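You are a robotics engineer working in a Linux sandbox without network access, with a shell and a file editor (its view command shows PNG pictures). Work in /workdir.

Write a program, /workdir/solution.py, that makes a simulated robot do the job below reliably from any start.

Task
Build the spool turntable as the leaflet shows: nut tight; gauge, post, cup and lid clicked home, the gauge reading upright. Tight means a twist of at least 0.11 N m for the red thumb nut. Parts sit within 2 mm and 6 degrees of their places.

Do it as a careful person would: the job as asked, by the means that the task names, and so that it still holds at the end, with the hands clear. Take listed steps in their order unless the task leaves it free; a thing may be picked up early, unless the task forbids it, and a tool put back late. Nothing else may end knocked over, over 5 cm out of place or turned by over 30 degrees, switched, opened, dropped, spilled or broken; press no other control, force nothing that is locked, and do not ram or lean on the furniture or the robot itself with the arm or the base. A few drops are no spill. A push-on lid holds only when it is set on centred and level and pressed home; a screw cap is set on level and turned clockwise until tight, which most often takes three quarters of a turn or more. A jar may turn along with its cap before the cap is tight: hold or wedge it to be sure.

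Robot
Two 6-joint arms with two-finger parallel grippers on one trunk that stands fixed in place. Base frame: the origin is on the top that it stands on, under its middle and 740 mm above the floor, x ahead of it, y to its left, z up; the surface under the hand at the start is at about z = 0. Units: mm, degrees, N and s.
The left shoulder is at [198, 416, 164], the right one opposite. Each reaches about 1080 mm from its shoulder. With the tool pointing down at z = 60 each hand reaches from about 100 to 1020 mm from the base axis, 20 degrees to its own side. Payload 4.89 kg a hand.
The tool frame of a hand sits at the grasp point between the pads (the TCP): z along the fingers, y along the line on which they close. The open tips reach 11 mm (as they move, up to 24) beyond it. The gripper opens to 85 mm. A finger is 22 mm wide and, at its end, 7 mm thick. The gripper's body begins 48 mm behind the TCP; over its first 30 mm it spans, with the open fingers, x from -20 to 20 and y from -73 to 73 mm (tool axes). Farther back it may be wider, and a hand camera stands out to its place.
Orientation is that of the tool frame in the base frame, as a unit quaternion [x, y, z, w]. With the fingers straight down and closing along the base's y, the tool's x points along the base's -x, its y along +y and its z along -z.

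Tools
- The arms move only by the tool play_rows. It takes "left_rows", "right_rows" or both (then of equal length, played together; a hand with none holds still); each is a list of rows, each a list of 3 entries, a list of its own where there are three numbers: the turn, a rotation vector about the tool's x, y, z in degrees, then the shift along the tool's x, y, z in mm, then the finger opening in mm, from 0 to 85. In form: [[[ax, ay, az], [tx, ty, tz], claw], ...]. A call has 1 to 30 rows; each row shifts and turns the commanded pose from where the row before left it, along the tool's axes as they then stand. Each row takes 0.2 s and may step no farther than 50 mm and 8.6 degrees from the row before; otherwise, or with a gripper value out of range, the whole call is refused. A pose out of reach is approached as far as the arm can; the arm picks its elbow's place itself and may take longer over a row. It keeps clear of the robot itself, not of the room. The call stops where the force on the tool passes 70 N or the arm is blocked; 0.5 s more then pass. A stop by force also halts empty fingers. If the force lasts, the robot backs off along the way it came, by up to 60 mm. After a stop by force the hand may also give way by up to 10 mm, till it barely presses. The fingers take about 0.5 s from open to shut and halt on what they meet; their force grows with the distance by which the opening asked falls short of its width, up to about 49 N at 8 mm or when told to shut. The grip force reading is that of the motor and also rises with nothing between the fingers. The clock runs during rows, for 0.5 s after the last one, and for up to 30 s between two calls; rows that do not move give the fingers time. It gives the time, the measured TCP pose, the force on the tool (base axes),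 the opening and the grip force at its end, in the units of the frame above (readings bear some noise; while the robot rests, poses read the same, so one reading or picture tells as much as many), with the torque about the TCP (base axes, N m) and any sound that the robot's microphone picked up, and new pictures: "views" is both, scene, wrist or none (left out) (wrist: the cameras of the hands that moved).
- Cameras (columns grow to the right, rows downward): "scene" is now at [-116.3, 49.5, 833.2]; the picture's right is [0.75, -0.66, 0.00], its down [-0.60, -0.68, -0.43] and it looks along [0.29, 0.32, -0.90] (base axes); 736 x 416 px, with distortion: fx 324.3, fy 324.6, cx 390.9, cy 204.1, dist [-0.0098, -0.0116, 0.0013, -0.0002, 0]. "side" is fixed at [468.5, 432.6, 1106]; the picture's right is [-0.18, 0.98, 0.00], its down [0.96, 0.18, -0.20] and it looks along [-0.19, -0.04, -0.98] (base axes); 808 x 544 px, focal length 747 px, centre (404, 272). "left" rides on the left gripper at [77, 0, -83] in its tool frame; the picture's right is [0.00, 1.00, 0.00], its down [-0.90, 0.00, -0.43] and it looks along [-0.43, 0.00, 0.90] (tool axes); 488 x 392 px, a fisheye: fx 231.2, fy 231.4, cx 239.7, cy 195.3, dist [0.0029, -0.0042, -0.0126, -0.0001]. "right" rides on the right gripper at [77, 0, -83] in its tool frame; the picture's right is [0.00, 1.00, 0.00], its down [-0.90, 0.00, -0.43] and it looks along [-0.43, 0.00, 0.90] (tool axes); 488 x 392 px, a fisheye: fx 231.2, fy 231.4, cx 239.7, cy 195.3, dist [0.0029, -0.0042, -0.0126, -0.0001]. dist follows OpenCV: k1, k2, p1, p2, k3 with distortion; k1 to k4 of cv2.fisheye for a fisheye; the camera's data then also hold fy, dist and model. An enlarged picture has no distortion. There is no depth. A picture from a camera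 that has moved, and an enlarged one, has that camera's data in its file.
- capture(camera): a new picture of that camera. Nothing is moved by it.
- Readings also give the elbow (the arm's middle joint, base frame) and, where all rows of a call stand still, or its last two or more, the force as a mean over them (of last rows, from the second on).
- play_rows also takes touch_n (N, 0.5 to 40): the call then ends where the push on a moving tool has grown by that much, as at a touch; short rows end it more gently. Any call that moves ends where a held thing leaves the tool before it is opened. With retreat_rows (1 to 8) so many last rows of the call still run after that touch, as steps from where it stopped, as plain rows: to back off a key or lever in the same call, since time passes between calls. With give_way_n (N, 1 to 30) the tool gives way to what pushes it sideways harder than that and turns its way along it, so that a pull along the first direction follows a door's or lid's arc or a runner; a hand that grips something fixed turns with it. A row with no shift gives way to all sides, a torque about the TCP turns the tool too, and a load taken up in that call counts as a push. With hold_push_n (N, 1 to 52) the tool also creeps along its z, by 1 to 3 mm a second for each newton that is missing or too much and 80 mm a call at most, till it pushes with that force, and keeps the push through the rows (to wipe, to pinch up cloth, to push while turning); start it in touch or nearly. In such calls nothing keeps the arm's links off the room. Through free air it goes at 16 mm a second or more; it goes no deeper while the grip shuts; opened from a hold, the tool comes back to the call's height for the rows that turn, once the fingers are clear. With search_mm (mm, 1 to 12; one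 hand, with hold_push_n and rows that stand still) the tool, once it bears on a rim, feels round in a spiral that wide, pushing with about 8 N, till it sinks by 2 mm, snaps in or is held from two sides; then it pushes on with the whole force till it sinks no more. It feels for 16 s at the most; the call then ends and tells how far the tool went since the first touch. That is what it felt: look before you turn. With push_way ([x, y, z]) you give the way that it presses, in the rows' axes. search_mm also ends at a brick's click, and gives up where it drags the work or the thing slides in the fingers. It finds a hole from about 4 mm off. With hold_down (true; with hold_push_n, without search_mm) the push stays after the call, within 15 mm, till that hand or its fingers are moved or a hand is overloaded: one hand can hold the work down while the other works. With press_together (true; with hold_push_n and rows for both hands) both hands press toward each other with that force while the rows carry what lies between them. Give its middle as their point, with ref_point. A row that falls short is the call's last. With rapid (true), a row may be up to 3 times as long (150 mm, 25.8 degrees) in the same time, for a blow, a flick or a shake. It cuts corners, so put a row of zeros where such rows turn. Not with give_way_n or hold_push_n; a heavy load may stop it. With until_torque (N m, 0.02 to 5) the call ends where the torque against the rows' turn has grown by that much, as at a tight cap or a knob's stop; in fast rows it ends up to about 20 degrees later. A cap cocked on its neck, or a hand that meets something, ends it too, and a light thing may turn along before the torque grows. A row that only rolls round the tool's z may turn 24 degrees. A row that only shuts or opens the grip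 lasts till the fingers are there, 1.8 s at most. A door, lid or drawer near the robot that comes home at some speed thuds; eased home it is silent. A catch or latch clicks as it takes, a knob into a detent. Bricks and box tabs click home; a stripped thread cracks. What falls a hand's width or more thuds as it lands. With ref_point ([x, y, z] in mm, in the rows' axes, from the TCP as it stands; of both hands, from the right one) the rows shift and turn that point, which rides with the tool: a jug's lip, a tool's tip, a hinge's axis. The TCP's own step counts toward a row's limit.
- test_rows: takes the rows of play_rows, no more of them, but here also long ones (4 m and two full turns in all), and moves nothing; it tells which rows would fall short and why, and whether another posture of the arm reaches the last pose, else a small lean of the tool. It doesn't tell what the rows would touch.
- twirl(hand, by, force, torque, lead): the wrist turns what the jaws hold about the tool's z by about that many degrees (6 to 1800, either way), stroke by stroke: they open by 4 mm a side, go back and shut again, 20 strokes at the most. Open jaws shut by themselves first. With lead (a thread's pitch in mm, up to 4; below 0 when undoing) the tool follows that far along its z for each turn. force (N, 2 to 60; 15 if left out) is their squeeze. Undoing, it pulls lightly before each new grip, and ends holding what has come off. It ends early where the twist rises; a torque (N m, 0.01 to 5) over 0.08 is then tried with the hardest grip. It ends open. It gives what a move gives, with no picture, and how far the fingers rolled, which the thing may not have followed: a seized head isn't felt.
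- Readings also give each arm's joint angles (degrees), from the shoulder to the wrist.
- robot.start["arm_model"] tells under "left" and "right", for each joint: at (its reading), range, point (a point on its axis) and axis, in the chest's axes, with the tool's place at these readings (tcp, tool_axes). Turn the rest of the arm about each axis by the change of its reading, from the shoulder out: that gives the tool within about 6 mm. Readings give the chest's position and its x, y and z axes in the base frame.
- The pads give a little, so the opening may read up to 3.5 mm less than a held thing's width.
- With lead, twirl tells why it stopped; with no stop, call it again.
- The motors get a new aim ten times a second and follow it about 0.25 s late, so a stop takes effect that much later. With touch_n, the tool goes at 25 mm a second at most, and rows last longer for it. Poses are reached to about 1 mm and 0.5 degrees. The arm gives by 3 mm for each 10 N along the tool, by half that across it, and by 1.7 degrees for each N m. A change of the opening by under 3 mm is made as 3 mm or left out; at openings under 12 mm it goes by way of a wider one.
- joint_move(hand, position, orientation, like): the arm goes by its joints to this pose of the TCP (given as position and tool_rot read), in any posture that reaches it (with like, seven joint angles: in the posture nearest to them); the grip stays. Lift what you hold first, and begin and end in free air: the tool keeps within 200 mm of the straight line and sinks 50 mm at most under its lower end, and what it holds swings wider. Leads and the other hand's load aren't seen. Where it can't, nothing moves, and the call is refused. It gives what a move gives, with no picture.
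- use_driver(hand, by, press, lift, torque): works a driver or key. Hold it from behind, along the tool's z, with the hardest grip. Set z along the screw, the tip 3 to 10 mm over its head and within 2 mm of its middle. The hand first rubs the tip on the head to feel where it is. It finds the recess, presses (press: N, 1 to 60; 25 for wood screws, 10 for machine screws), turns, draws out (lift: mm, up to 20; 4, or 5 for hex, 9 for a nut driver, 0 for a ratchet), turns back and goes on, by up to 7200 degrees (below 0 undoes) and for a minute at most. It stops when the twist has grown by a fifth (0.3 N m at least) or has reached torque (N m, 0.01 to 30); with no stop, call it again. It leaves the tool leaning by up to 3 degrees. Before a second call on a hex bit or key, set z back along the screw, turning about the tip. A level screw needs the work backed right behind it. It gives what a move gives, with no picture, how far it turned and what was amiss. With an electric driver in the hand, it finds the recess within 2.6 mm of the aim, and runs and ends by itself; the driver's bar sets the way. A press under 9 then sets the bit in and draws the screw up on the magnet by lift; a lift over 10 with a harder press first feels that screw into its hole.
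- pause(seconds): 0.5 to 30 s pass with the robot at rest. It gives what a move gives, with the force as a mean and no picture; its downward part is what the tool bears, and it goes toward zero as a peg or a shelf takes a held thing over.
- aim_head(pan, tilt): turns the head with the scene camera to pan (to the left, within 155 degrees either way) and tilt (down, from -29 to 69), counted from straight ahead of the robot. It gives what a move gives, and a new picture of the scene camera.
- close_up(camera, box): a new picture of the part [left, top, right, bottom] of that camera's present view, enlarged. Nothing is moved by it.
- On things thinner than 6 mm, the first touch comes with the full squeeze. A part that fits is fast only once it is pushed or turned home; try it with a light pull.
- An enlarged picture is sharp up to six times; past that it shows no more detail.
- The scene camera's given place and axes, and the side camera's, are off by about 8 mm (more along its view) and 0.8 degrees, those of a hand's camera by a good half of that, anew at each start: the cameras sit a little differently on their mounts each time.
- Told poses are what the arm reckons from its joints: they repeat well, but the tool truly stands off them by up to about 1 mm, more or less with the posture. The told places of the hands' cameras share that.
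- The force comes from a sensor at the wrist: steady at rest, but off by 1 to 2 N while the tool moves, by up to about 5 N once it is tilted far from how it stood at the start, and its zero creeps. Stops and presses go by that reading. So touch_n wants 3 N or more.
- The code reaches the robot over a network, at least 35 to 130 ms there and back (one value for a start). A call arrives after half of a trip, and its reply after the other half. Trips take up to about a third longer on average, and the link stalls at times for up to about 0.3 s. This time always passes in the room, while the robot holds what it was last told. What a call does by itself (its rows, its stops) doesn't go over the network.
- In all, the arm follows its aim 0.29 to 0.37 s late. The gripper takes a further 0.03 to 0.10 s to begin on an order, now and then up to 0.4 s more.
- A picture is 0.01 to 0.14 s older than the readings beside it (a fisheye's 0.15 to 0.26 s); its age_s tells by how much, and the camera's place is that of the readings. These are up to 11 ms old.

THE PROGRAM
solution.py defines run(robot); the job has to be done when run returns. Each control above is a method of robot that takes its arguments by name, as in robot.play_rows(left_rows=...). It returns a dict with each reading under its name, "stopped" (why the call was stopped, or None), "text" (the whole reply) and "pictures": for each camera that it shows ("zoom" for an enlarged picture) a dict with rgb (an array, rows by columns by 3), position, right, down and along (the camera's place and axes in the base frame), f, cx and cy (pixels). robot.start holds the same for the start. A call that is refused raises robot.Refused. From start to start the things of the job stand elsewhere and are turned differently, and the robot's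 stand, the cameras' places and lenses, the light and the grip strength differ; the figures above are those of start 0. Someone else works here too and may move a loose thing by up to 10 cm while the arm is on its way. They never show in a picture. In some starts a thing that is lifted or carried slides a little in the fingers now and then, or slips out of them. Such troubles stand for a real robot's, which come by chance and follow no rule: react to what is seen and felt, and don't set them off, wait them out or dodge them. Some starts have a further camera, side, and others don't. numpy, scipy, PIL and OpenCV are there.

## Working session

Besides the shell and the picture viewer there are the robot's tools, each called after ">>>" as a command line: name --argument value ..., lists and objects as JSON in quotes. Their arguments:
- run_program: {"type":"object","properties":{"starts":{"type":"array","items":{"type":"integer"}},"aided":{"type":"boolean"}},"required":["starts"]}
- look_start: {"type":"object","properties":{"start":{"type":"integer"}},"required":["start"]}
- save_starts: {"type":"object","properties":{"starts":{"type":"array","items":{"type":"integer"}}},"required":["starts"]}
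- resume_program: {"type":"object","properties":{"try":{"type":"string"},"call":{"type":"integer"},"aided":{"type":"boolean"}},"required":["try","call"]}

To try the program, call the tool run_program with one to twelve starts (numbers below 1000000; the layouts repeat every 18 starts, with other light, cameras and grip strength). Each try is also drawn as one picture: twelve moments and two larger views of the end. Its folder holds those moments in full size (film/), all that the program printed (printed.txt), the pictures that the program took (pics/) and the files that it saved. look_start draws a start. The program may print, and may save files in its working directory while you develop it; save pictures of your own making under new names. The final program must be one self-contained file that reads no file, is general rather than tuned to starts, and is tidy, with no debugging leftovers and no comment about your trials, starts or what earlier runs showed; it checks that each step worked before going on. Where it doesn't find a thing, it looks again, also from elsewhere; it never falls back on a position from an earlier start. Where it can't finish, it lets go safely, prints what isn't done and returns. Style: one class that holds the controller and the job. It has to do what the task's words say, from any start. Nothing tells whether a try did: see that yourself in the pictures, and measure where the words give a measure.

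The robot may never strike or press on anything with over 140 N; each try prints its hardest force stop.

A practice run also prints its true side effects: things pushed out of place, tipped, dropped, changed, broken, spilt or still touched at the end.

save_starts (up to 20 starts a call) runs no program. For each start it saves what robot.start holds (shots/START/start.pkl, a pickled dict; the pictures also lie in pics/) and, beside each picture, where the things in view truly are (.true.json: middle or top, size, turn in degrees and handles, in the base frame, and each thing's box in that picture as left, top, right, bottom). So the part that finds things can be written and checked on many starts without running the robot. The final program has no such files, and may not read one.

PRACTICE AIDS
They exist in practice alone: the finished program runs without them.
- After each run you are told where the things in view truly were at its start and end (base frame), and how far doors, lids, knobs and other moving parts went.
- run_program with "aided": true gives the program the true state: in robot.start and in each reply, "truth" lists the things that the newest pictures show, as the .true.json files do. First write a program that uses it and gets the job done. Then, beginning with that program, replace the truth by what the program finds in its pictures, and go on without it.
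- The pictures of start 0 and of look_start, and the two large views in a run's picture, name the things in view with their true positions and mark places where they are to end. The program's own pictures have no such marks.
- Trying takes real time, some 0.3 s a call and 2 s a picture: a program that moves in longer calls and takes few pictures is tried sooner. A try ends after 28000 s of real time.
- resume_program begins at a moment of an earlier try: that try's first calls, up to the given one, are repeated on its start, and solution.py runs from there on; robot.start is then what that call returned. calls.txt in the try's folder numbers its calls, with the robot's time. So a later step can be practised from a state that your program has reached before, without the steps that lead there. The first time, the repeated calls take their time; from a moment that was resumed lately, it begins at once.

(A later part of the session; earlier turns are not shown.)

```bash
cd /workdir/dev && cat p4_job.py
```

```text
    # ----------------------------------------------------------------------- planning

    def effort(self, hand, pos, rot, opening, rise, ignore=()):
        """How awkward it is to come straight down to a pose: infinite if it is out of
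        reach or the hand would touch something, else more the less room there is."""
        rolls = [wrist_roll(hand, pos + height * UP, rot) for height in (0, rise)]
        if None in rolls:
            return np.inf
        points = hand_points(opening)
        rooms = self.room(points @ rot.T + [[pos], [pos + 9 * UP]], ignore)
        exact, raised = (rooms - CLEARANCE * (points[:, 2] < -32)).min(1)
        if min(exact, raised) < 0.4:
            return np.inf
        return (20 / min(raised, 10) + abs(rolls[0]) / 90 + abs(pitch_of(rot)) / 15
                + 2 * (not well_in_reach(hand, pos, rot)) + self.misgiving(hand, pos, rot))

    def mounted(self, kind):
        return next((item for item in self.group(self.known("base")) if item.kind == kind), None)

    def loose(self, kind):
        """The part of this kind that is to be mounted next."""
        base = self.known("base")
        parts = [item for item in self.things if item.kind == kind and item.on is not base]
        return min(parts, key=lambda item: np.linalg.norm(item.pos - base.pos))

    def goal(self, step):
        """Where the foot of a step's part is to end."""
        support = self.mounted(step.support)
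        return np.array([*(support.pos + support.rot @ (*step.site, 0))[:2], step.seat])

    def on_site(self, step, part):
        """Whether a part stands in a step's site, though maybe not quite down."""
        miss = part.pos - self.goal(step)
        askew = wrap(heading(part.rot) - heading(self.known("base").rot), part.shape.repeat or 1)
        return (hypot(*miss[:2]) < 3 and -8 < miss[2] < max(step.entry - step.seat - 3, 4)
                and tilt_of(part.rot) < 6 and abs(askew) < 4.5)

    def seat_pose(self, step, grip, yaw, pitch):
        """The tool's pose when a part, held in this grip, is on its seat at this yaw.
        The pitch is free for a ball alone."""
        if step.kind != "ball":
            rot = self.known("base").rot @ turn([0, 0, yaw]) @ grip.rot.T
            return self.goal(step) - rot @ grip.pos, rot
        rot = stance(yaw, pitch)
        pos = self.goal(step) + BALL_RADIUS * UP - rot @ (grip.pos + BALL_RADIUS * grip.rot[:, 2])
        lowest = (hand_points(2 * BALL_RADIUS) @ rot[2]).min() + pos[2]
        return pos + max(0, step.entry + 1.5 - lowest) * UP, rot

    def seating(self, step, grip):
        """The effort of seating a part held in this grip, and the best yaw and pitch for it."""
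        form, options = grip.part.shape, []
        for facing in product(range(0, 360, form.repeat or 15), PITCHES if step.kind == "ball" else [0]):
            pos, rot = self.seat_pose(step, grip, *facing)
            lookout = pos + turn([0, 0, heading(rot)]) @ (form.reach + 30, 0, step.hover - step.seat)
            effort = self.effort(step.hand, pos, rot, form.grip[0] + RELEASE,
                                 step.hover - step.seat, [grip.part])
            options.append((effort + 1.5 * (not well_in_reach(step.hand, lookout, rot)), facing))
        return min(options)

    def seatable(self, step, shift=np.zeros(3)):
        """Whether the step's hand could seat its part, were the base shifted by so much."""
        subjects, part = self.group(self.known("base")), thing(step.kind, np.zeros(3))
        move_together(subjects, shift, np.eye(3))
        possible = any(self.seating(step, grip_on(step.hand, part, *grip_pose(part, yaw, pitch)))[0] < np.inf
                       for pitch in PITCHES[:3] for yaw in range(0, part.shape.repeat or 1, 30))
        move_together(subjects, -shift, np.eye(3))
        return possible

    def plan(self, step, part):
        """The yaw and pitch at which a part is most easily both picked up and seated;
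        None if it doesn't stand upright or there is no such grip."""
        if tilt_of(part.rot) > 1:
            return None
        best, least = None, np.inf
        for pitch in (0,) if step.kind == "nut" else PITCHES:
            seatings = {}
            for yaw in range(0, 360, 15):
                pos, rot = grip_pose(part, yaw, pitch)
                effort = self.effort(step.hand, pos, rot, part.shape.grip[0] + APPROACH, TALLEST, [part])
                effort += abs(pitch) * (part.kind in ("ball", "spool"))
                if effort < least:
                    key = yaw % (part.shape.repeat or 15)
                    if key not in seatings:
                        seatings[key] = self.seating(step, grip_on(step.hand, part, pos, rot))[0]
                    if effort + seatings[key] < least:
                        best, least = (yaw, pitch), effort + seatings[key]
        self.note('plan', step.kind, best, float(least))
        return best

    def workplace(self, steps):
        """The easiest shift of the base that brings the next steps, and if possible all, in
        reach; and the loose parts that are in its way."""
        base = self.known("base")
        rim = np.vstack([line((*first, 2), (*second, 2), 8)[0] for first, second in
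                         zip(BASE_CORNERS, np.roll(BASE_CORNERS, 1, 0))]) @ base.rot.T + base.pos
        others = [item for item in self.things if item is not base and item.on is not base]
        best, least = None, np.inf
        for x, y in sorted(product(range(-120, 121, 8), repeat=2), key=np.linalg.norm):
            shift, cost = np.array([x, y, 0.0]), hypot(x, y)
            if cost < least and all(in_reach(step, base.pos + shift, base.rot, 14) for step in run_of(steps)):
                spaces = [gaps(item, rim + np.linspace(0, shift, 8)[:, None]).min(1) for item in others]
                struck = [space.min() < min(3, space[0] - 1) for space in spaces]
                cramp = max(20 - space[-1] for space, hit in zip(spaces, struck) if not hit)
                cost += 150 * sum(struck) + 1.5 * max(0, cramp)
                cost += 50 * (not all(in_reach(step, base.pos + shift, base.rot, 14) for step in steps))
                if (cost < least and all(item.shape.grip for item in compress(others, struck))
                        and self.seatable(steps[0], shift) and self.seatable(steps[0], 0.6 * shift)):
                    best, least = (shift, list(compress(others, struck))), cost
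        if best is None:
            raise LookupError("there is no free place for the base within reach")
        return best

    def resting_poses(self, step, grip):
        """Tool poses that stand a held part on a free place, near where it was taken from,
        at which the step's hand can take it again."""
        part, tray = grip.part, self.known("tray")
        if part.kind == "ball":
            places = np.c_[TRAY_SEATS, np.full(len(TRAY_SEATS), tray.shape.plate.top)] @ tray.rot.T + tray.pos
        else:
            places = FREE_PLACES
        others = [item for item in self.things
                  if item is not part and (item is not tray or part.kind != "ball")]
        berths = {} if part.kind == "ball" else {"leaflet": 20, "base": 50, "mast": 60, "column": 90}
        space = np.min([gaps(item, places + 4 * UP) - berths.get(item.kind, 0)
                        for item in others], axis=0) - part.shape.reach
        costs = np.linalg.norm(places - grip.origin, axis=1) + 6 * (40 - space).clip(0)
        pitch, opening = resting_pitch(grip)[0], grip.width + RELEASE
        points = np.vstack([skin(part.shape) @ grip.rot.T + grip.pos, hand_points(opening) + [0, 0, 1]])
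        height = -(points @ stance(0, pitch)[2]).min()
        for place in places[[k for k in np.argsort(costs) if space[k] > 4]]:
            poses = [(place - rot @ grip.pos * [1, 1, 0] + height * UP, rot)
                     for rot in (stance(yaw, pitch) for yaw in range(0, 360, 30))]
            efforts = [self.effort(grip.hand, pos + UP, rot, opening, TALLEST, [part])
                       + np.linalg.norm(turn_between(self.aim[grip.hand][1], rot)) / 90 for pos, rot in poses]
            if min(efforts) < np.inf and in_reach(step, place - np.r_[step.where, step.seat], np.eye(3)):
                yield poses[np.argmin(efforts)]

    # ----------------------------------------------------------------------- checking

    def close_look(self, hand, item, margin):
        """An enlarged picture that takes in a part and a margin round it."""
        return self.look(hand, middle_of(item), hypot(item.shape.reach, item.shape.top / 2) + margin)

    def sight(self, hand, part, shift, least):
        """Matches a standing part, with the tray if that carries it, in a close picture.
        Returns whether it is there."""
        subjects = self.group(part.on or part)
        before = subjects[0].pos, subjects[0].rot
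        view = self.close_look(hand, part, shift + 4)
        score = self.fit_on_table(view, subjects, shift)
        there = score > (0.2 if part.kind == "ball" else least) and (not part.on or gleams(view, part))
        self.note('sight', part.kind, score, there, subjects[0].pos - before[0], heading(part.rot))
        if not there:
            move_together(subjects, before[0] - subjects[0].pos, before[1] @ subjects[0].rot.T)
        return there

    def screened(self, hand, part):
        """Whether other things hide much of a part from the hand's camera."""
        pos, rot = self.pose(hand)
        rim = ring(part.pos, part.shape.reach + 2, middle_of(part)[2], 4)[0]
        hidden = [behind(item, rim, pos + rot @ CAMERA_AT) for item in self.things if item is not part]
        return np.any(hidden, axis=0).mean() > 0.2

    def sight_base(self, view, shift=4, swing=2, support="base"):
        """Matches the base with all that is on it, or one support that it carries.
        Returns whether that is where it was thought to be, give or take a little."""
        subjects = self.group(self.mounted(support))
        before = subjects[0].pos, subjects[0].rot
        score = self.fit_on_table(view, subjects, shift, swing)
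        self.note('base' if view.dist is not None else 'support', score, (subjects[0].pos - before[0]) @ view.rot, subjects[0].pos, heading(subjects[0].rot))
        if score < 0.22:
            move_together(subjects, before[0] - subjects[0].pos, before[1] @ subjects[0].rot.T)
        return score >= 0.22

    def locate_base(self, hand):
        """Goes to where the whole base is in plain view and finds just where it stands."""
        for _ in range(3):
            base = self.known("base")
            self.bring_in(hand)
            self.face(hand, base.pos + 40 * UP, 0, -15, 110)
            if self.sight_base(self.look(hand), 10, 5):
                return
            self.find_again(hand, base)
        raise LookupError("the base cannot be made out")

    def steady(self):
        """Whether the held part lies in the fingers as it did at the first such look.
        A small slide is measured and allowed for; a ball finds its pocket anyway."""
        grip, part = self.held, self.follow_hand()
        if part.kind == "ball":
            return True
        view = self.close_look(grip.hand, part, 8)
        if part.marks is None:
            part.marks = marks_on(view, part)
            grip.score = self.agreement(view, [part])
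            self.note('marks', len(part.marks[0]), grip.score)
            return True
        still = self.agreement(view, [part])
        ways = np.zeros((3, 6))
        ways[0, :3], ways[1, :3], ways[2, 3:] = view.rot[:, 0], view.rot[:, 2], view.rot[:, 1]
        moved = self.match([view], [part], ways, (3, 3, 6))
        seen = grip_on(grip.hand, part, view.pos, view.rot)
        self.note('in hand', still / grip.score, moved / grip.score, seen.pos - grip.pos, turn_between(grip.rot.T, seen.rot.T)[1], self.state[grip.hand + '_width'])
        if moved > max(0.75 * grip.score, still + 0.07):
            self.note('SLID')
            grip.pos, grip.rot = seen.pos, seen.rot
            return True
        self.follow_hand()
        return still > 0.45 * grip.score

    def check_grip(self):
        if not self.steady():
            raise RuntimeError(f"the {self.held.part.kind} has slid in the fingers")

    def seen_on_site(self, hand, step, part):
        """Whether a close picture shows a part on the site where it was put."""
        view, before = self.close_look(hand, part, 8), (part.pos, part.rot)
        if part.kind == "ball":
            self.note('placed', gleams(view, part), self.agreement(view, [part]), shine(view, part.pos[None] + 8 * UP))
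            return gleams(view, part)
        ways, spans = (IN_SPACE_TURNING, (2, 2, 3, 6)) if part.shape.repeat else (IN_SPACE, (2, 2, 3))
        score = self.match([view], [part], ways, spans)
        there = score > 0.33 and self.on_site(step, part)
        self.note('placed', score, there, (part.pos - before[0]) @ view.rot, wrap(heading(part.rot) - heading(before[1])))
        part.pos, part.rot = before
        return there

    def inspect(self, hand):
        """Looks whether the parts that merely rest in their sites are still there, as far as
        they are uncovered. The step of one that is not counts as undone again."""
        self.locate_base(hand)
        view = self.look(hand)
        for step in self.steps:
            part = step.part
            if part and part.kind in ("pod", "ball", "felt"):
                rim = ring(part.pos, part.shape.reach, part.pos[2] + part.shape.top, 8)[0]
                if self.in_sight(view, rim, [part]).all() and not self.seen_on_site(hand, step, part):
                    part.on = step.part = None

    # ----------------------------------------------------------------------- handling

    def come_down(self, hand, pos, rot, height, point):
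        """Lowers the tool to a pose, or until it touches something.
        From `height` on, a point of the tool keeps exactly over its place."""
        target = pos + rot @ point
        stopped = self.play(hand, [(pos + height * UP, rot)], pace=4, rest=3, touch_n=6)
        here, axes = self.pose(hand)
        miss = (target - here - axes @ point) * [1, 1, 0]
        if not stopped and np.linalg.norm(miss) > 0.4:
            pos = pos + miss
            stopped = self.play(hand, [(pos + height * UP, rot)], rest=3)
        if not stopped:
            self.play(hand, [(pos, rot)], pace=3, rest=2, touch_n=5)

    def press(self, hand, force, bottom, **options):
        """Pushes straight down with a force until something clicks or the tool sinks no more.
        If it gets below the height `bottom`, the fingers are merely sliding."""
        for _ in range(5):
            before, clicked = self.pose(hand)[0][2], self.clicked
            down = -self.aim[hand][1][2]
            self.play(hand, [], rest=8, hold_push_n=force, push_way=down.tolist(), **options)
            self.aim[hand] = self.pose(hand)
            height = self.aim[hand][0][2]
< truncated lines 265-354 >
...- expected, part.shape.repeat or 1)) < 10:
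                break
        self.grasp(step.hand, part, *grip_pose(part, *facing))
        if part.kind != "ball" and not self.sight(step.hand, part, 2.5, 0.25) and part.kind == "felt":
            raise RuntimeError("the felt is not between the fingers")
        part.on, self.held = None, grip_on(step.hand, part, *self.pose(step.hand))
        self.vain_picks = 0
        self.check_grip()
        self.draw_out()

    def take_aim(self, step):
        """Carries the part to just short of its site, measures where that is and goes on
        to hover over it. Returns the tool's pose with the part on its seat."""
        hand, grip = step.hand, self.held
        effort, facing = self.seating(step, grip)
        if effort == np.inf:
            raise LookupError(f"no way to seat the {step.kind}")
        pos, rot = self.seat_pose(step, grip, *facing)
        lift, reach = (step.hover - step.seat) * UP, grip.part.shape.reach
        points = self.carried_points(hand) @ rot.T
        stops = [pos + lift + turn([0, 0, heading(rot)]) @ (distance, 0, rise)
                 for distance in (reach + 30, reach + 15, 15, 0) for rise in (0, 15, 30)]
        stops = [stop for stop in stops if step.kind != "ball" and well_in_reach(hand, stop, rot)
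                 and self.room(points + stop, [grip.part]).min() > LOAD_CLEARANCE]
        self.travel(hand, (stops or [pos + lift])[0], rot, clearance=LOAD_CLEARANCE)
        self.check_grip()
        if not self.sight_base(self.look(hand)):
            raise RuntimeError("the base was moved")
        wide = step.support in DISCS
        view = self.look(hand, self.goal(step) + (step.entry - step.seat) * UP, 60 if wide else 32)
        self.sight_base(view, 3, 4 if step.support == "cage" else 0, step.support)
        pos, rot = self.seat_pose(step, grip, *facing)
        self.travel(hand, pos + lift, rot)
        self.check_grip()
        return self.seat_pose(step, grip, *facing)

    def insert(self, step):
        """Carries the held part to its site and pushes it down on its seat.
        Returns whether it is surely home."""
        hand, depth = step.hand, step.entry - step.seat
        pos, rot = self.take_aim(step)

        def to_go():
            return self.follow_hand().pos[2] - step.seat

        self.come_down(hand, pos - 0.5 * UP, rot, depth + 3.5, self.held.pos)
        self.note('lowered', self.state["stopped"], to_go(), np.array(self.state[hand + "_ft_force"]))
        if step.kind == "ball":
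            return True
        for options in ({}, {"search_mm": 3}):
            if to_go() > depth - 3:
                self.check_grip()
                self.press(hand, 8, pos[2], **options)
        if to_go() > depth - 3:
            raise RuntimeError(f"the {step.kind} did not go in")
        if step.kind == "nut":
            self.start_thread(hand)
            return False
        for force in () if step.kind == "felt" else (12, 25, 38):
            if (not self.clicked and to_go() > -2) if step.clicks else to_go() > 1.2:
                self.press(hand, force, pos[2])
        self.note('inserted', to_go(), self.clicked)
        return self.clicked if step.clicks else self.steady() and to_go() <= 1.2

    def start_thread(self, hand):
        """Turns the held nut under a light push until a light pull finds that it has caught."""
        rot = self.aim[hand][1]
        for back in (0, -100, -100):
            pos = self.aim[hand][0]
            self.play(hand, [(pos, rot), (pos, rot @ turn([0, 0, back]))])
            self.play(hand, [(pos, rot), (pos, rot @ turn([0, 0, 100]))],
                      hold_push_n=6, until_torque=NUT_TORQUE)
            pos, axes = self.aim[hand] = self.pose(hand)
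            self.play(hand, [(pos + 3.5 * UP, axes)], pace=1, rest=2)
            stopped = self.play(hand, [(pos + 7.5 * UP, axes)], pace=0.5, rest=2, touch_n=3)
            self.note('caught', stopped, self.pose(hand)[0] - pos, np.array(self.state[hand + "_ft_force"]))
            if stopped or self.pose(hand)[0][2] - pos[2] < 2:
                return
        raise RuntimeError("the nut did not catch its thread")

    def tighten(self, hand):
        """Turns the nut between the fingers until the twist rises."""
        for _ in range(5):
            self.call("twirl", hand=hand, by=1080, force=30, torque=NUT_TORQUE, lead=THREAD_PITCH)
            self.aim[hand] = self.pose(hand)
            self.note('twirl', self.pose(hand)[0], self.state["stopped"])
            if self.state["stopped"]:
                break
        if "rose to the torque" not in (self.state["stopped"] or ""):
            raise RuntimeError("the nut did not come tight")

    def push_home(self, step, part):
        """Presses on a part's top with the fingertips, as hard as need be, and makes sure
        that it has clicked or is down on its seat."""
        hand, rot = step.hand, self.aim[step.hand][1]
        opening = min(85, max(0, 2 * max(part.shape.drums, key=lambda d: d.top).radius - 12))
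        self.set_fingers(hand, opening)
        point = np.array([11 * np.clip(pitch_of(rot) / 5, -1, 1), 0, tip_length(opening)])
        pos = part.pos + part.shape.top * UP - rot @ point
        self.glide(hand, [(np.array([*pos[:2], self.aim[hand][0][2]]), rot)], 12)
        self.play(hand, [(pos, rot)], pace=3, rest=2, touch_n=5)
        for force in (36, 52) if step.clicks else (10,) if step.kind in ("nut", "felt") else (10, 36):
            self.press(hand, force, pos[2])
            to_go = self.pose(hand)[0][2] - pos[2]
            home = self.clicked if step.clicks else to_go < 1.5
            if home or to_go < -3:
                break
        self.note('pushed', self.pose(hand)[0] - pos, self.clicked)
        self.rise(hand, 20)
        if not home:
            raise RuntimeError(f"the {part.kind} is not down on its seat")

    def finish(self, step, part, home):
        """With the fingers round a part on its site: tightens it if it is the nut, lets go
        and makes sure that it is home."""
        base = self.known("base")
        part.pos, part.rot, part.on = self.goal(step), base.rot, base
        if step.kind == "nut":
            self.tighten(step.hand)
            part.pos[2] = NUT_HOME
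        self.set_fingers(step.hand, part.shape.grip[0] + RELEASE)
        pos, rot = self.aim[step.hand]
        tips = pos[2] + (hand_points(part.shape.grip[0]) @ rot[2]).min()
        self.rise(step.hand, part.pos[2] + part.shape.top + 16 - tips)
        self.sight_base(self.look(step.hand))
        if not self.seen_on_site(step.hand, step, part) and not (step.clicks and self.clicked):
            raise RuntimeError(f"the {part.kind} is not on its site")
        if not home:
            self.push_home(step, part)
        step.part = part

    # ----------------------------------------------------------------------- recovering

    def put_down(self, step):
        """Stands the held part on a free place, feeling for the table, and lets go."""
        hand = self.held.hand
        self.rise(hand, 15)
        for pos, rot in islice(self.resting_poses(step, self.held), 12):
            with suppress(LookupError):
                self.travel(hand, pos + 25 * UP, rot, clearance=DOUBTFUL_CLEARANCE)
                self.play(hand, [(pos - 12 * UP, rot)], pace=2, touch_n=4)
                self.note('put down', pos, pitch_of(rot), self.pose(hand)[0] - pos)
                self.let_go()
                return
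        raise LookupError(f"there is no free place for the {self.held.part.kind}")

    def withdraw(self, hand):
        """Takes the hand up over all things: straight, or outward if the arm can fold no further."""
        pos, rot = self.aim[hand]
        outward = np.array([pos[0] - 60, pos[1] - 420 * SIDES[hand], 0])
        above = np.array([*pos[:2], TALLEST + 55])
        paths = [[(above + share * outward, rot)] for share in (0, 0.1, 0.25, 0.5)]
        self.glide(hand, next((path for path in paths if self.can_follow(hand, path)), paths[0]), 12)

    def back_off(self, step):
        """Gets the hands empty and clear after a trouble."""
        if self.held and step.clicks and self.clicked:
            self.let_go()
        if self.held:
            self.put_down(step)
        for hand in SIDES:
            if self.aim[hand][0][2] < TALLEST + 54:
                self.set_fingers(hand, max(self.opening[hand], self.state[hand + "_width"] + RELEASE))
                self.withdraw(hand)

    def take_up(self, step, part):
        """Grips a part that lies awry, or that the step's hand can't take as it stands,
        so that it can be stood up elsewhere."""
        options = []
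        for hand in SIDES:
            rated = []
            for pos, rot in rescue_grips(part):
                effort = self.effort(hand, pos, rot, grip_width(part, rot) + APPROACH, TALLEST, [part])
                if effort < np.inf:
                    poorly = resting_pitch(grip_on(hand, part, pos, rot))[1]
                    rated.append((effort + 20 * poorly + 4 * (hand != step.hand), hand, pos, rot))
            options += sorted(rated, key=lambda each: each[0])[:6]
        for effort, hand, pos, rot in sorted(options, key=lambda each: each[0]):
            with suppress(LookupError):
                self.note('take up', hand, heading(rot), pitch_of(rot), float(effort))
                self.bring_in(hand)
                self.travel(hand, pos + 35 * UP, rot, grip_width(part, rot) + APPROACH, TALLEST + 25)
                self.grasp(hand, part, pos, rot)
                part.on, self.held = None, grip_on(hand, part, *self.pose(hand))
                return self.draw_out()
        raise LookupError(f"no way to grip the {part.kind}")

    def recover(self, steps, part):
        """After a trouble, finds the part and sees to it that it can be picked up again; if
        picking it keeps failing, it is stood elsewhere. If it is in the site of one of the
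        steps already, returns that step."""
        step = steps[0]
        for _ in range(4):
            self.back_off(step)
            part.pos = part.pos - max(0, middle_of(part)[2] - TALLEST + 10) * UP
            self.locate_base(step.hand)
            if step.clicks and self.clicked:
                part.pos, part.rot = self.goal(step), self.known("base").rot
                return step
            if part.on and part.on.kind == "tray":
                self.find_again(step.hand, part.on)
            part.on, middle = None, middle_of(part)
            guesses = [np.array([*middle[:2], self.surface(middle[None])[0][0] + part.shape.top / 2])]
            if hypot(*(middle - self.goal(step))[:2]) < 15:
                guesses.insert(0, self.goal(step) + part.shape.top / 2 * UP)
            self.hunt(step.hand, part, guesses)
            if part.kind == "ball" and gaps(self.known("tray"), part.pos + 2 * UP) < -1:
                part.on = self.known("tray")
            site = next((each for each in steps if each.kind == part.kind and self.on_site(each, part)), None)
            if site or not tilt_of(part.rot) and not self.seatable(step):
                return site
            for hand in sorted(SIDES, key=lambda name: name != step.hand):
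                if self.vain_picks < 3 and self.plan(Record(**{**vars(step), "hand": hand}), part):
                    step.hand = hand
                    return None
            self.vain_picks = 0
            self.take_up(step, part)
        raise RuntimeError(f"the {part.kind} could not be stood up")

    # ----------------------------------------------------------------------- building

    def get_ready(self, steps):
        """Brings in the next step's hand, and the base into its reach."""
        hand, base = steps[0].hand, self.known("base")
        if np.linalg.norm(self.aim[hand][0] - PARKING[hand][0]) < 5 or len(steps) == len(STEPS):
            self.locate_base(hand)
        reached = all(in_reach(step, base.pos, base.rot) for step in run_of(steps))
        if not (reached and self.seatable(steps[0])):
            self.shift_base(steps)
            self.locate_base(hand)

    def undone(self):
        return [step for step in self.steps if not step.part]

    def mount_next(self):
        """Mounts the part of the first undone step, over and again if need be. A dropped pod
        or ball may land in the site of a later step, or knock an earlier part out of its own."""
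        steps = self.undone()
        step, part = steps[0], self.loose(steps[0].kind)
        self.clicked, self.tried = False, []
        for attempt in range(ATTEMPTS):
            try:
                site = self.recover(steps, part) if attempt else None
                if site and (site.kind == "ball" or site.clicks and self.clicked):
                    part.pos, part.on, site.part = self.goal(site), self.known("base"), part
                    return
                if site:
                    self.grasp(site.hand, part, *grip_pose(part, *self.hover_over(site, part)))
                    if site.kind == "nut" and part.pos[2] > site.seat - 1.5:
                        self.start_thread(site.hand)
                    return self.finish(site, part, False)
                if attempt:
                    self.inspect(step.hand)
                    if len(self.undone()) > len(steps):
                        return
                self.get_ready(steps)
                self.pick(step, part)
                home = self.insert(step)
                return self.finish(step, self.let_go(), home)
            except self.troubles as trouble:
                self.note('TROUBLE', trouble)
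                if attempt == ATTEMPTS - 1:
                    raise

    def build(self):
        """Mounts all the parts in order, and once more any that has left its site."""
        for _ in range(len(STEPS) + ATTEMPTS):
            self.snap(next(k for k, step in enumerate(self.steps) if not step.part))
            self.mount_next()
            if not self.undone():
                self.inspect(STEPS[-1].hand)
            if not self.undone():
                return

    def run(self):
        """Does the whole job; failing that, leaves the hands empty and says what is left."""
        try:
            try:
                self.survey()
            except self.troubles as trouble:
                self.note('TROUBLE', trouble)
                self.back_off(STEPS[0])
                self.survey()
            self.build()
        except Exception as trouble:
            self.note('GAVE UP', trouble)
            print(f"Stopped: {trouble}.")
            with suppress(*self.troubles):
                self.back_off((self.undone() or self.steps)[0])
        if self.undone():
            print("Not mounted: " + ", ".join(step.kind for step in self.undone()) + ".")
        for hand in SIDES:
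            with suppress(*self.troubles):
                self.park(hand)


def run(robot):
    TurntableBuilder(robot).run()
```

```bash
cd /workdir/dev && sed -n 262,358p p4_job.py
```

```text
            self.play(hand, [], rest=8, hold_push_n=force, push_way=down.tolist(), **options)
            self.aim[hand] = self.pose(hand)
            height = self.aim[hand][0][2]
            self.note('pressed', force, options, before - height, np.array(self.state[hand + "_ft_force"]), self.clicked)
            if options or self.clicked != clicked or before - height < 1 or height < bottom - 2:
                return

    def rise(self, hand, height):
        pos, rot = self.aim[hand]
        self.glide(hand, [(pos + height * UP, rot)], 12)

    def grasp(self, hand, part, pos, rot):
        """Comes down on a part from just above it and closes the fingers."""
        width = grip_width(part, rot)
        self.tried.append((hand, pos, rot, 2))
        self.glide(hand, [(np.array([*pos[:2], self.aim[hand][0][2] - 6]), rot)])
        if self.play(hand, [(pos, rot)], pace=4, rest=2, touch_n=6):
            raise RuntimeError(f"the fingers met something on their way to the {part.kind}")
        self.set_fingers(hand, width - FELT_PINCH if part.kind == "felt" else 0)
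        self.play(hand, [], rest=2)
        self.note('grip', part.kind, self.state[hand + "_width"], self.state[hand + "_gripper_force"], np.array(self.state[hand + "_ft_force"]), self.pose(hand)[0] - pos)
        if not 0.55 * width < self.state[hand + "_width"] < width + 3:
            raise RuntimeError(f"the fingers did not close on the {part.kind}")

    def draw_out(self):
        """Moves the held part a little to the side if anything overhangs it."""
        hand, part = self.held.hand, self.follow_hand()
        pos, rot = self.aim[hand]
        fingers = hand_points(self.state[hand + "_width"]) @ rot.T + pos + 2 * UP
        points = skin(part.shape) @ part.rot.T + part.pos
        sweep = points[points[:, 2] > middle_of(part)[2]] + np.arange(2, 40, 4)[:, None, None] * UP
        shifts = [np.array([x, y, 0.0]) for x, y in product((0, -7, 7), repeat=2)]
        shifts = [each for each in shifts if not each.any() or self.room(fingers + each, [part]).min() > 0]
        shift = max(shifts, key=lambda each: min(2, self.room(sweep + each, [part]).min()))
        if shift.any():
            self.note('draw out', shift)
            self.play(hand, [(pos + shift + UP, rot)], pace=2, rest=2, touch_n=6)

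    def shift_base(self, steps):
        """Slides the base, by its stud or platter, to where the next steps are in reach.
        Loose parts in its way are stood aside first."""
        base, (shift, in_the_way) = self.known("base"), self.workplace(steps)
        for part in in_the_way:
            step = next(step for step in steps if step.kind == part.kind)
            self.hunt(step.hand, part, [middle_of(part)])
            self.take_up(step, part)
            self.back_off(step)
            self.hunt(step.hand, part, [middle_of(part)])

        def handle():
            return self.mounted("platter") or thing("stud", base.pos + base.rot @ (*STUD, 0))

        opening, options = handle().shape.grip[0] + 20, []
        for hand, yaw, pitch in product(SIDES, range(0, 360, 15), (20, *PITCHES)):
            pos, rot = grip_pose(handle(), yaw, pitch)
            if well_in_reach(hand, pos + shift, rot):
                effort = self.effort(hand, pos, rot, opening, 50, [handle()])
                options.append((effort + 3 * (hand != steps[0].hand), hand, (yaw, pitch)))
        effort, hand, facing = min(options, default=(np.inf, None, None))
        self.note('shift', shift, hand, facing, float(effort))
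        if effort == np.inf:
            raise LookupError("the base is out of reach")
        self.locate_base(hand)
        pos, rot = grip_pose(handle(), *facing)
        self.travel(hand, pos + 45 * UP, rot, opening, TALLEST + 25)
        if not self.sight_base(self.look(hand)):
            raise RuntimeError("the base was moved")
        pos, rot = grip_pose(handle(), *facing)
        self.grasp(hand, handle(), pos, rot)
        stopped = self.play(hand, [(pos + shift, rot)], pace=5, rest=2, touch_n=25)
        move_together(self.group(base), (self.pose(hand)[0] - pos) * [1, 1, 0], np.eye(3))
        self.note('shifted', stopped, np.array(self.state[hand + "_ft_force"]))
        self.set_fingers(hand, opening)
        self.rise(hand, 45)

    def hover_over(self, step, part):
        """Takes the open hand to just above the best grip on a part; returns that grip's
        yaw and pitch."""
        facing, (width, low) = self.plan(step, part), part.shape.grip
        if facing is None:
            raise LookupError(f"no way to grip the {part.kind}")
        pos, rot = grip_pose(part, *facing)
        self.travel(step.hand, pos + (part.shape.top - low + 16) * UP, rot, width + APPROACH, TALLEST + 25)
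        return facing

    def pick(self, step, part):
        """Grips a standing part and measures how it lies in the hand."""
        self.vain_picks += 1
        for _ in range(3):
            facing, expected = self.hover_over(step, part), heading(part.rot)
            if not self.sight(step.hand, part, 7, 0.38) and not self.screened(step.hand, part):
                raise LookupError(f"the {part.kind} is not where it was")
            if abs(wrap(heading(part.rot) - expected, part.shape.repeat or 1)) < 10:
                break
        self.grasp(step.hand, part, *grip_pose(part, *facing))
        if part.kind != "ball" and not self.sight(step.hand, part, 2.5, 0.25) and part.kind == "felt":
            raise RuntimeError("the felt is not between the fingers")
```

```bash
cd /workdir/dev && cat p2_core.py
```

```text
# --------------------------------------------------------------------------- the job

TALLEST = 70.0
CLEARANCE, LOAD_CLEARANCE, DOUBTFUL_CLEARANCE = 7.0, 11.0, 22.0
ATTEMPTS = 10
STANDBY = {"left": ((250.0, 820.0, 280.0), 65.0), "right": ((330.0, 60.0, 280.0), 45.0)}
PARKING = {"left": ((-333.0, 695.0, 330.0), 145.0), "right": ((360.0, -230.0, 330.0), 20.0)}

TABLE_MIDDLE = (300, 440)
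KIT_BORDER = -120
FREE_PLACES = np.array(list(product(range(100, 461, 20), range(-40, 861, 20), [0.0])))
LOOKOUTS = {
    "left": [(130, 760, 30), (390, 720, 0), (380, 450, 0), (480, 820, 20), (250, 850, 90)],
    "right": [(380, 130, 0), (130, 130, 0), (320, 290, 50), (480, 60, 30), (250, 60, 90)],
}
CALIBRATION_VIEWS = [(0, 0, 150), (0, -30, 80), (75, 0, 70), (40, 22, 90), (-40, 22, 90), (-75, 0, 70)]
# How far a calibration's unknowns commonly stray: the camera's shift and turn on the hand,
# then the shift of the part that is looked at, whose height is that of the table.
CALIBRATION_SPREAD, SIGHTING_SPREAD = np.array([3, 3, 6, 0.3, 0.3, 0.3, 50, 50, 0.4]), 0.2
KIT = ("leaflet base tray spool platter race cage gauge pod pod cup lid felt nut post").split()


class TurntableBuilder:
    """Looks, moves and builds. A move that goes wrong raises RuntimeError; a thing, a view
    or a way that can't be found raises LookupError."""

    def __init__(self, robot):
        self.robot = robot
        self.troubles = (RuntimeError, LookupError, robot.Refused)
        self.state = robot.start
        self.lens = {hand: robot.start["pictures"][hand] for hand in SIDES}
        self.mount = {hand: np.zeros(6) for hand in SIDES}
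        self.table = {hand: 0.0 for hand in SIDES}
        self.opening = {hand: 85.0 for hand in SIDES}
        self.aim = {hand: self.pose(hand) for hand in SIDES}
        self.things = [thing(*each) for each in FIXTURES]
        self.walls = np.array([610.0, 1020.0])
        self.steps = [Record(**vars(step), part=None) for step in STEPS]
        self.tried = []
        self.vain_picks = 0
        self.held = None
        self.clicked = False

    # ----------------------------------------------------------------------- moving

    def call(self, name, **arguments):
        self.state = getattr(self.robot, name)(**arguments)
        sounds = self.state["text"].partition("heard:")[2]
        self.clicked |= "snap" in sounds or "click" in sounds
        return self.state

    def pose(self, hand):
        """The tool's measured place, with heights counted from the table, and its axes."""
        return (np.array(self.state[hand + "_position"]) - self.table[hand] * UP,
                Rotation.from_quat(self.state[hand + "_tool_rot"]).as_matrix())

    def rows(self, hand, path):
        """The rows that lead from the commanded pose through a list of poses."""
        poses = [self.aim[hand]] + path
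        return [[turn_between(rot, next_rot).tolist(), ((next_pos - pos) @ rot).tolist(),
                 float(self.opening[hand])]
                for (pos, rot), (next_pos, next_rot) in zip(poses, poses[1:])]

    def play(self, hand, path, pace=40.0, rest=0, **options):
        """Moves through the poses at up to `pace` a row, then stands for `rest` rows.
        Returns why the robot stopped early, if it did."""
        poses, steps = [self.aim[hand]] + list(path), []
        for (pos, rot), (next_pos, next_rot) in zip(poses, poses[1:]):
            spin = turn_between(rot, next_rot)
            count = int(max(np.linalg.norm(next_pos - pos) / pace, np.linalg.norm(spin) / 8)) + 1
            steps += [(pos + (next_pos - pos) * k / count, rot @ turn(spin * k / count))
                      for k in range(1, count + 1)]
        steps += [poses[-1]] * rest
        for first in range(0, len(steps), 30):
            part = steps[first:first + 30]
            reply = self.call("play_rows", **{hand + "_rows": self.rows(hand, part)}, **options)
            self.aim[hand] = self.pose(hand) if reply["stopped"] else part[-1]
            if self.held and "left the tool" in (reply["stopped"] or ""):
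                raise RuntimeError(f"the {self.let_go().kind} slipped out of the fingers")
            if reply["stopped"]:
                return reply["stopped"]
        return None

    def glide(self, hand, path, pace=40.0):
        """Moves through free air and makes sure that the hand arrives."""
        goal_pos, goal_rot = path[-1]
        for _ in range(3):
            stopped = self.play(hand, path, pace, rest=3)
            if stopped and "left the tool" not in stopped:
                raise RuntimeError(f"the {hand} hand was stopped: {stopped}")
            pos, rot = self.pose(hand)
            if (np.linalg.norm(pos - goal_pos) < 1.5
                    and np.linalg.norm(turn_between(rot, goal_rot)) < 0.9):
                return
            self.aim[hand] = pos, rot
            if (np.linalg.norm(self.state[hand + "_ft_force"]) > 10
                    or len(path) > 1 and np.linalg.norm(pos - goal_pos) > 25):
                break
            path = path[-1:]
        raise RuntimeError(f"the {hand} hand fell short")

    def set_fingers(self, hand, opening):
        self.opening[hand] = float(np.clip(opening, 0, 85))
        self.play(hand, [], rest=3)
        return self.state[hand + "_width"]

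    def follow_hand(self):
        """Puts the held part where the hand has it now, and returns it."""
        pos, rot = self.pose(self.held.hand)
        part = self.held.part
        part.pos, part.rot = pos + rot @ self.held.pos, rot @ self.held.rot
        return part

    def let_go(self):
        """Counts the part as no longer held, and returns it."""
        part = self.follow_hand()
        part.marks = self.held = None
        return part

    def room(self, points, ignore=()):
        """The distances of points from the table, the walls and all things, up to 40."""
        nearest = np.minimum(points[..., 2], 40)
        nearest = np.minimum(nearest, (self.walls - points[..., :2]).min(-1))
        for item in self.things:
            near = np.linalg.norm(points[..., :2] - item.pos[:2], axis=-1) < item.shape.span + 40
            if near.any() and not any(item is other for other in ignore):
                nearest[near] = np.minimum(nearest[near], gaps(item, points[near]))
        return nearest

    def carried_points(self, hand):
        """Points on the hand and on what it holds, in tool axes."""
        points = [hand_points(self.opening[hand])] if not self.held else []
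        points.append(hand_points(self.state[hand + "_width"]))
        if self.held and self.held.hand == hand:
            points.append(skin(self.held.part.shape) @ self.held.rot.T + self.held.pos)
        return np.vstack(points)

    def routes(self, hand, pos, rot, lowest, clearance):
        """Ways to a pose that keep low but clear of all things, the best ones first."""
        start, start_rot = self.aim[hand]
        way = pos - start
        aside = np.cross(UP, way) / max(hypot(way[0], way[1]), 60)
        homeward = ((400, 420 * SIDES[hand], 0) - start - way / 2) * [1, 1, 0]
        homeward /= np.linalg.norm(homeward) + 1
        bows = sorted([(bow, side * bow * aside) for bow in (15, 30, 50, 80, 130, 220) for side in (1, -1)]
                      + [(bow, bow * homeward) for bow in (0, 50, 100, 200)], key=lambda each: each[0])
        yaw, swing = heading(start_rot), wrap(heading(rot) - heading(start_rot))
        pitch, tipping = pitch_of(start_rot), pitch_of(rot) - pitch_of(start_rot)
        points, ignore = self.carried_points(hand), [self.held.part] if self.held else []
        ends = [self.room(points @ axes.T + place + clearance * UP, ignore).min() - 0.5
                for place, axes in (self.aim[hand], (pos, rot))]
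        found = []
        for detour, swing in ((0, swing), (300, swing - np.copysign(360, swing))):
            for bow, bulge in bows:
                found.sort(key=lambda each: each[0])
                while found and found[0][0] <= detour + bow:
                    yield found.pop(0)[1]
                count = min(26, 2 + int(np.linalg.norm(way) / 12 + bow / 8 + abs(swing) / 12))
                shares = np.linspace(0, 1, count + 1)[:, None]
                places = start + way * shares + bulge * 4 * shares * (1 - shares)
                places[:, 2] = floor = max(lowest, min(start[2], pos[2]))
                axes = [stance(yaw + swing * t, pitch + tipping * t) for t in shares[:, 0]]
                swept = np.array([points @ each.T for each in axes])
                needs = np.min([least + np.linalg.norm((places - end)[:, :2], axis=1) / 5
                                for least, end in zip(ends, (start, pos))], axis=0).clip(max=clearance)
                low = np.ones(count + 1, bool)
                while low.any() and places[:, 2].max() < floor + 150:
                    low[low] = self.room(swept[low] + places[low, None], ignore).min(1) < needs[low]
                    places[low, 2] += 4
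                heights = np.r_[start[2], places[:, 2], pos[2]]
                places[:, 2] = np.max([heights[:-2], heights[1:-1], heights[2:]], axis=0)
                path = list(zip(places, axes))
                rolls = [wrist_roll(hand, *pose) for pose in path[1:]]
                if not low.any() and None not in rolls and np.abs(np.diff(rolls)).max() < 90:
                    climb = places[:, 2].mean() - floor
                    found.append((detour + bow + (12 if self.held else 5) * climb, path))
        yield from (path for _, path in sorted(found, key=lambda each: each[0]))

    def can_follow(self, hand, path):
        return "fall short" not in self.robot.test_rows(**{hand + "_rows": self.rows(hand, path)})["text"]

    def travel(self, hand, pos, rot, opening=None, lowest=0.0, clearance=CLEARANCE):
        """Takes the hand to a pose by a way that is in reach and clear of all things."""
        if opening is not None:
            self.opening[hand] = float(opening)
        self.tried.append((hand, pos, rot, 20))
        for path in islice(self.routes(hand, pos, rot, lowest, clearance), 12):
            path.append((pos, rot))
            if self.can_follow(hand, path):
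                self.glide(hand, path, 16.0 if self.held else 45.0)
                self.tried.pop()
                return
        raise LookupError(f"no clear way for the {hand} hand")

    def misgiving(self, hand, pos, rot):
        """How much poses like this one have failed during the present step."""
        return sum(weight for other, place, axes, weight in self.tried
                   if hand == other and hypot(*(pos - place)[:2]) < 60 and np.trace(rot.T @ axes) > 2.9)

    def park(self, hand):
        if np.linalg.norm(self.aim[hand][0] - PARKING[hand][0]) > 5:
            for place, yaw in (STANDBY[hand], PARKING[hand]):
                self.travel(hand, np.array(place), stance(yaw), lowest=TALLEST + 60)

    def bring_in(self, hand):
        """Gets the other arm out of the way and this one over the work."""
        self.park("right" if hand == "left" else "left")
        if np.linalg.norm(self.aim[hand][0] - PARKING[hand][0]) < 5:
            self.travel(hand, np.array(STANDBY[hand][0]), stance(STANDBY[hand][1]))

    # ----------------------------------------------------------------------- seeing

    def look(self, hand, at=None, radius=0.0):
        """A picture of the hand's camera; enlarged round a point if one is given."""
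        pos, rot = self.pose(hand)
        lens = self.lens[hand]
        view = Record(hand=hand, pos=pos, rot=rot, opening=self.state[hand + "_width"],
                      focal=np.array([lens["f"], lens["fy"]]), dist=lens["dist"],
                      centre=np.array([lens["cx"], lens["cy"]]), field=None, colours=None)
        mount_view(view, self.mount[hand])
        if at is None:
            picture = self.robot.capture(camera=hand)["pictures"][hand]
        else:
            size = np.array(lens["rgb"].shape[1::-1])
            half = int(np.clip(1.1 * lens["f"] * radius / np.linalg.norm(at - view.eye), 44, 150))
            middle = np.clip(project(view, at), half, size - half).astype(int)
            box = [*(middle - half).tolist(), *(middle + half).tolist()]
            picture = self.robot.close_up(camera=hand, box=box)["pictures"]["zoom"]
            view.focal, view.dist = np.array([picture["f"]] * 2), None
            view.centre = np.array([picture["cx"], picture["cy"]])
        axes = np.array([picture[name] for name in ("right", "down", "along")]).T
        view.rot = Rotation.from_matrix(axes @ CAMERA_AXES.T).as_matrix()
        view.rgb = np.asarray(picture["rgb"])
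        view.soft = np.sqrt(cv2.GaussianBlur(view.rgb.astype(np.float32), (0, 0), 0.8) + 4)
        mount_view(view, self.mount[hand])
        if self.held and self.held.hand == hand:
            self.held.part.pos = pos + view.rot @ self.held.pos
            self.held.part.rot = view.rot @ self.held.rot
        return view

    def in_sight(self, view, points, subjects):
        """Which points are in the picture and hidden by nothing that is known."""
        seen = in_picture(view, project(view, points)) & ~behind_hand(view, points)
        others = [item for item in self.things if not any(item is each for each in subjects)]
        for item in [each for each in subjects if each.marks is None] + others:
            seen &= ~behind(item, points, view.eye)
        return seen

    def outline(self, view, subjects, ways):
        """The subjects' visible edge points, their pixels and normals, and how the pixels
        move as the subjects move in each of the ways (a shift and a turn each)."""
        step = (12 if view.dist is None else 4) * np.linalg.norm(subjects[0].pos - view.eye) / view.focal[0]
        points, tangents = (np.vstack(each) for each in
                            zip(*(edges(item, view.eye, step) for item in subjects)))
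        seen = self.in_sight(view, points, subjects)
        points, tangents = points[seen], tangents[seen]
        pixels = project(view, points)
        along = project(view, points + 0.1 * tangents) - pixels
        normals = along[:, ::-1] * [-1, 1] / (np.linalg.norm(along, axis=1, keepdims=True) + 1e-9)
        moves = [way[:3] + np.cross(np.radians(way[3:]), points - subjects[0].pos) for way in ways]
        slopes = np.dstack([10 * (project(view, points + 0.1 * move) - pixels) for move in moves])
        return points, pixels, normals, slopes

    def agreement(self, view, subjects):
        """How well the subjects' edges lie on the picture's: 0 by chance, 1 at best."""
        points, pixels, normals, _ = self.outline(view, subjects, ON_TABLE)
        if len(points) < 12:
            return 0.0
        return float(edge_agreement(view, pixels[None], normals, sharpness(view, subjects[0]))[0])

    def match(self, views, subjects, ways, spans):
        """Moves the subjects together, in the given ways and by up to their spans, to
        where their edges lie on the pictures'. Returns how well they then agree."""
        spans, budget = np.array(spans, float), 6000 if len(ways) < 5 else 600

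        def outlines():
            found = [(view, *self.outline(view, subjects, ways)) for view in views]
            return [each for each in found if len(each[1]) >= 12]

        def apply(amounts):
            change = amounts @ ways
            move_together(subjects, change[:3], turn(change[3:]))

        fine, blur = max(sharpness(view, subjects[0]) for view in views), np.inf
        while blur > fine and (shown := outlines()):
            rates = np.sqrt((np.vstack([each[4] for each in shown]) ** 2).sum(1).mean(0))
            blur = max(fine, min(0.6 * blur, (np.prod(2 * spans * rates) / budget) ** (1 / len(ways))))
            counts = np.minimum(np.ceil(spans * rates / blur), 60).astype(int)
            grid = np.stack(np.meshgrid(*(np.arange(-n, n + 1) * span / n for n, span
                                          in zip(counts, spans))), -1).reshape(-1, len(ways))
            scores = 0
            for view, points, pixels, normals, slopes in shown:
                few = slice(None, None, len(points) * len(shown) // 160 + 1)
                shifted = pixels[few] + (slopes[few] @ grid.T.astype(np.float32)).transpose(2, 0, 1)
                scores = scores + edge_agreement(view, shifted, normals[few], blur)
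            apply(grid[scores.argmax()])
            spans = np.minimum(spans, (2.5 if len(ways) < 5 else 1.2) * blur / rates)
        for span in (2.5 * fine, 2 * fine, 1.6 * fine):
            equations = []
            for view, _, pixels, normals, slopes in outlines():
                misses, found = nearest_edges(view, pixels, normals, span)
                equations.append(np.c_[np.einsum("ni,nik->nk", normals, slopes), misses][found])
            if equations:
                equations = np.vstack(equations)
                apply(robust_step(equations[:, :-1], equations[:, -1], 0.6 * fine, 0.2 * rates ** 2))
        return float(np.mean([self.agreement(view, subjects) for view in views]))

    def colour_share(self, view, subjects):
        """The share of the first subject's upper faces that shows its own colour."""
        item = subjects[0]
        if item.shape.drums and item.kind not in ("base", "tray"):
            points = np.vstack([ring(d.at, radius, d.top + 0.2, 3)[0] for d in item.shape.drums
                                for radius in np.arange(d.radius - 2, d.bore + 1, -2.5)])
        else:
            plate = item.shape.plate
            spread = np.array(list(product(np.linspace(-0.9, 0.9, 12), repeat=2)))
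            points = np.c_[spread * plate.half, np.full(len(spread), plate.top + 0.2)]
        points = points @ item.rot.T + item.pos
        points = points[self.in_sight(view, points, subjects)]
        if len(points) < 5:
            return 0.0
        return float(sample(colour_mask(view, item.shape.colour), project(view, points)[None]).mean())

    def group(self, carrier):
        """A thing and all that it carries."""
        return [carrier] + [item for item in self.things if item.on is carrier]
```

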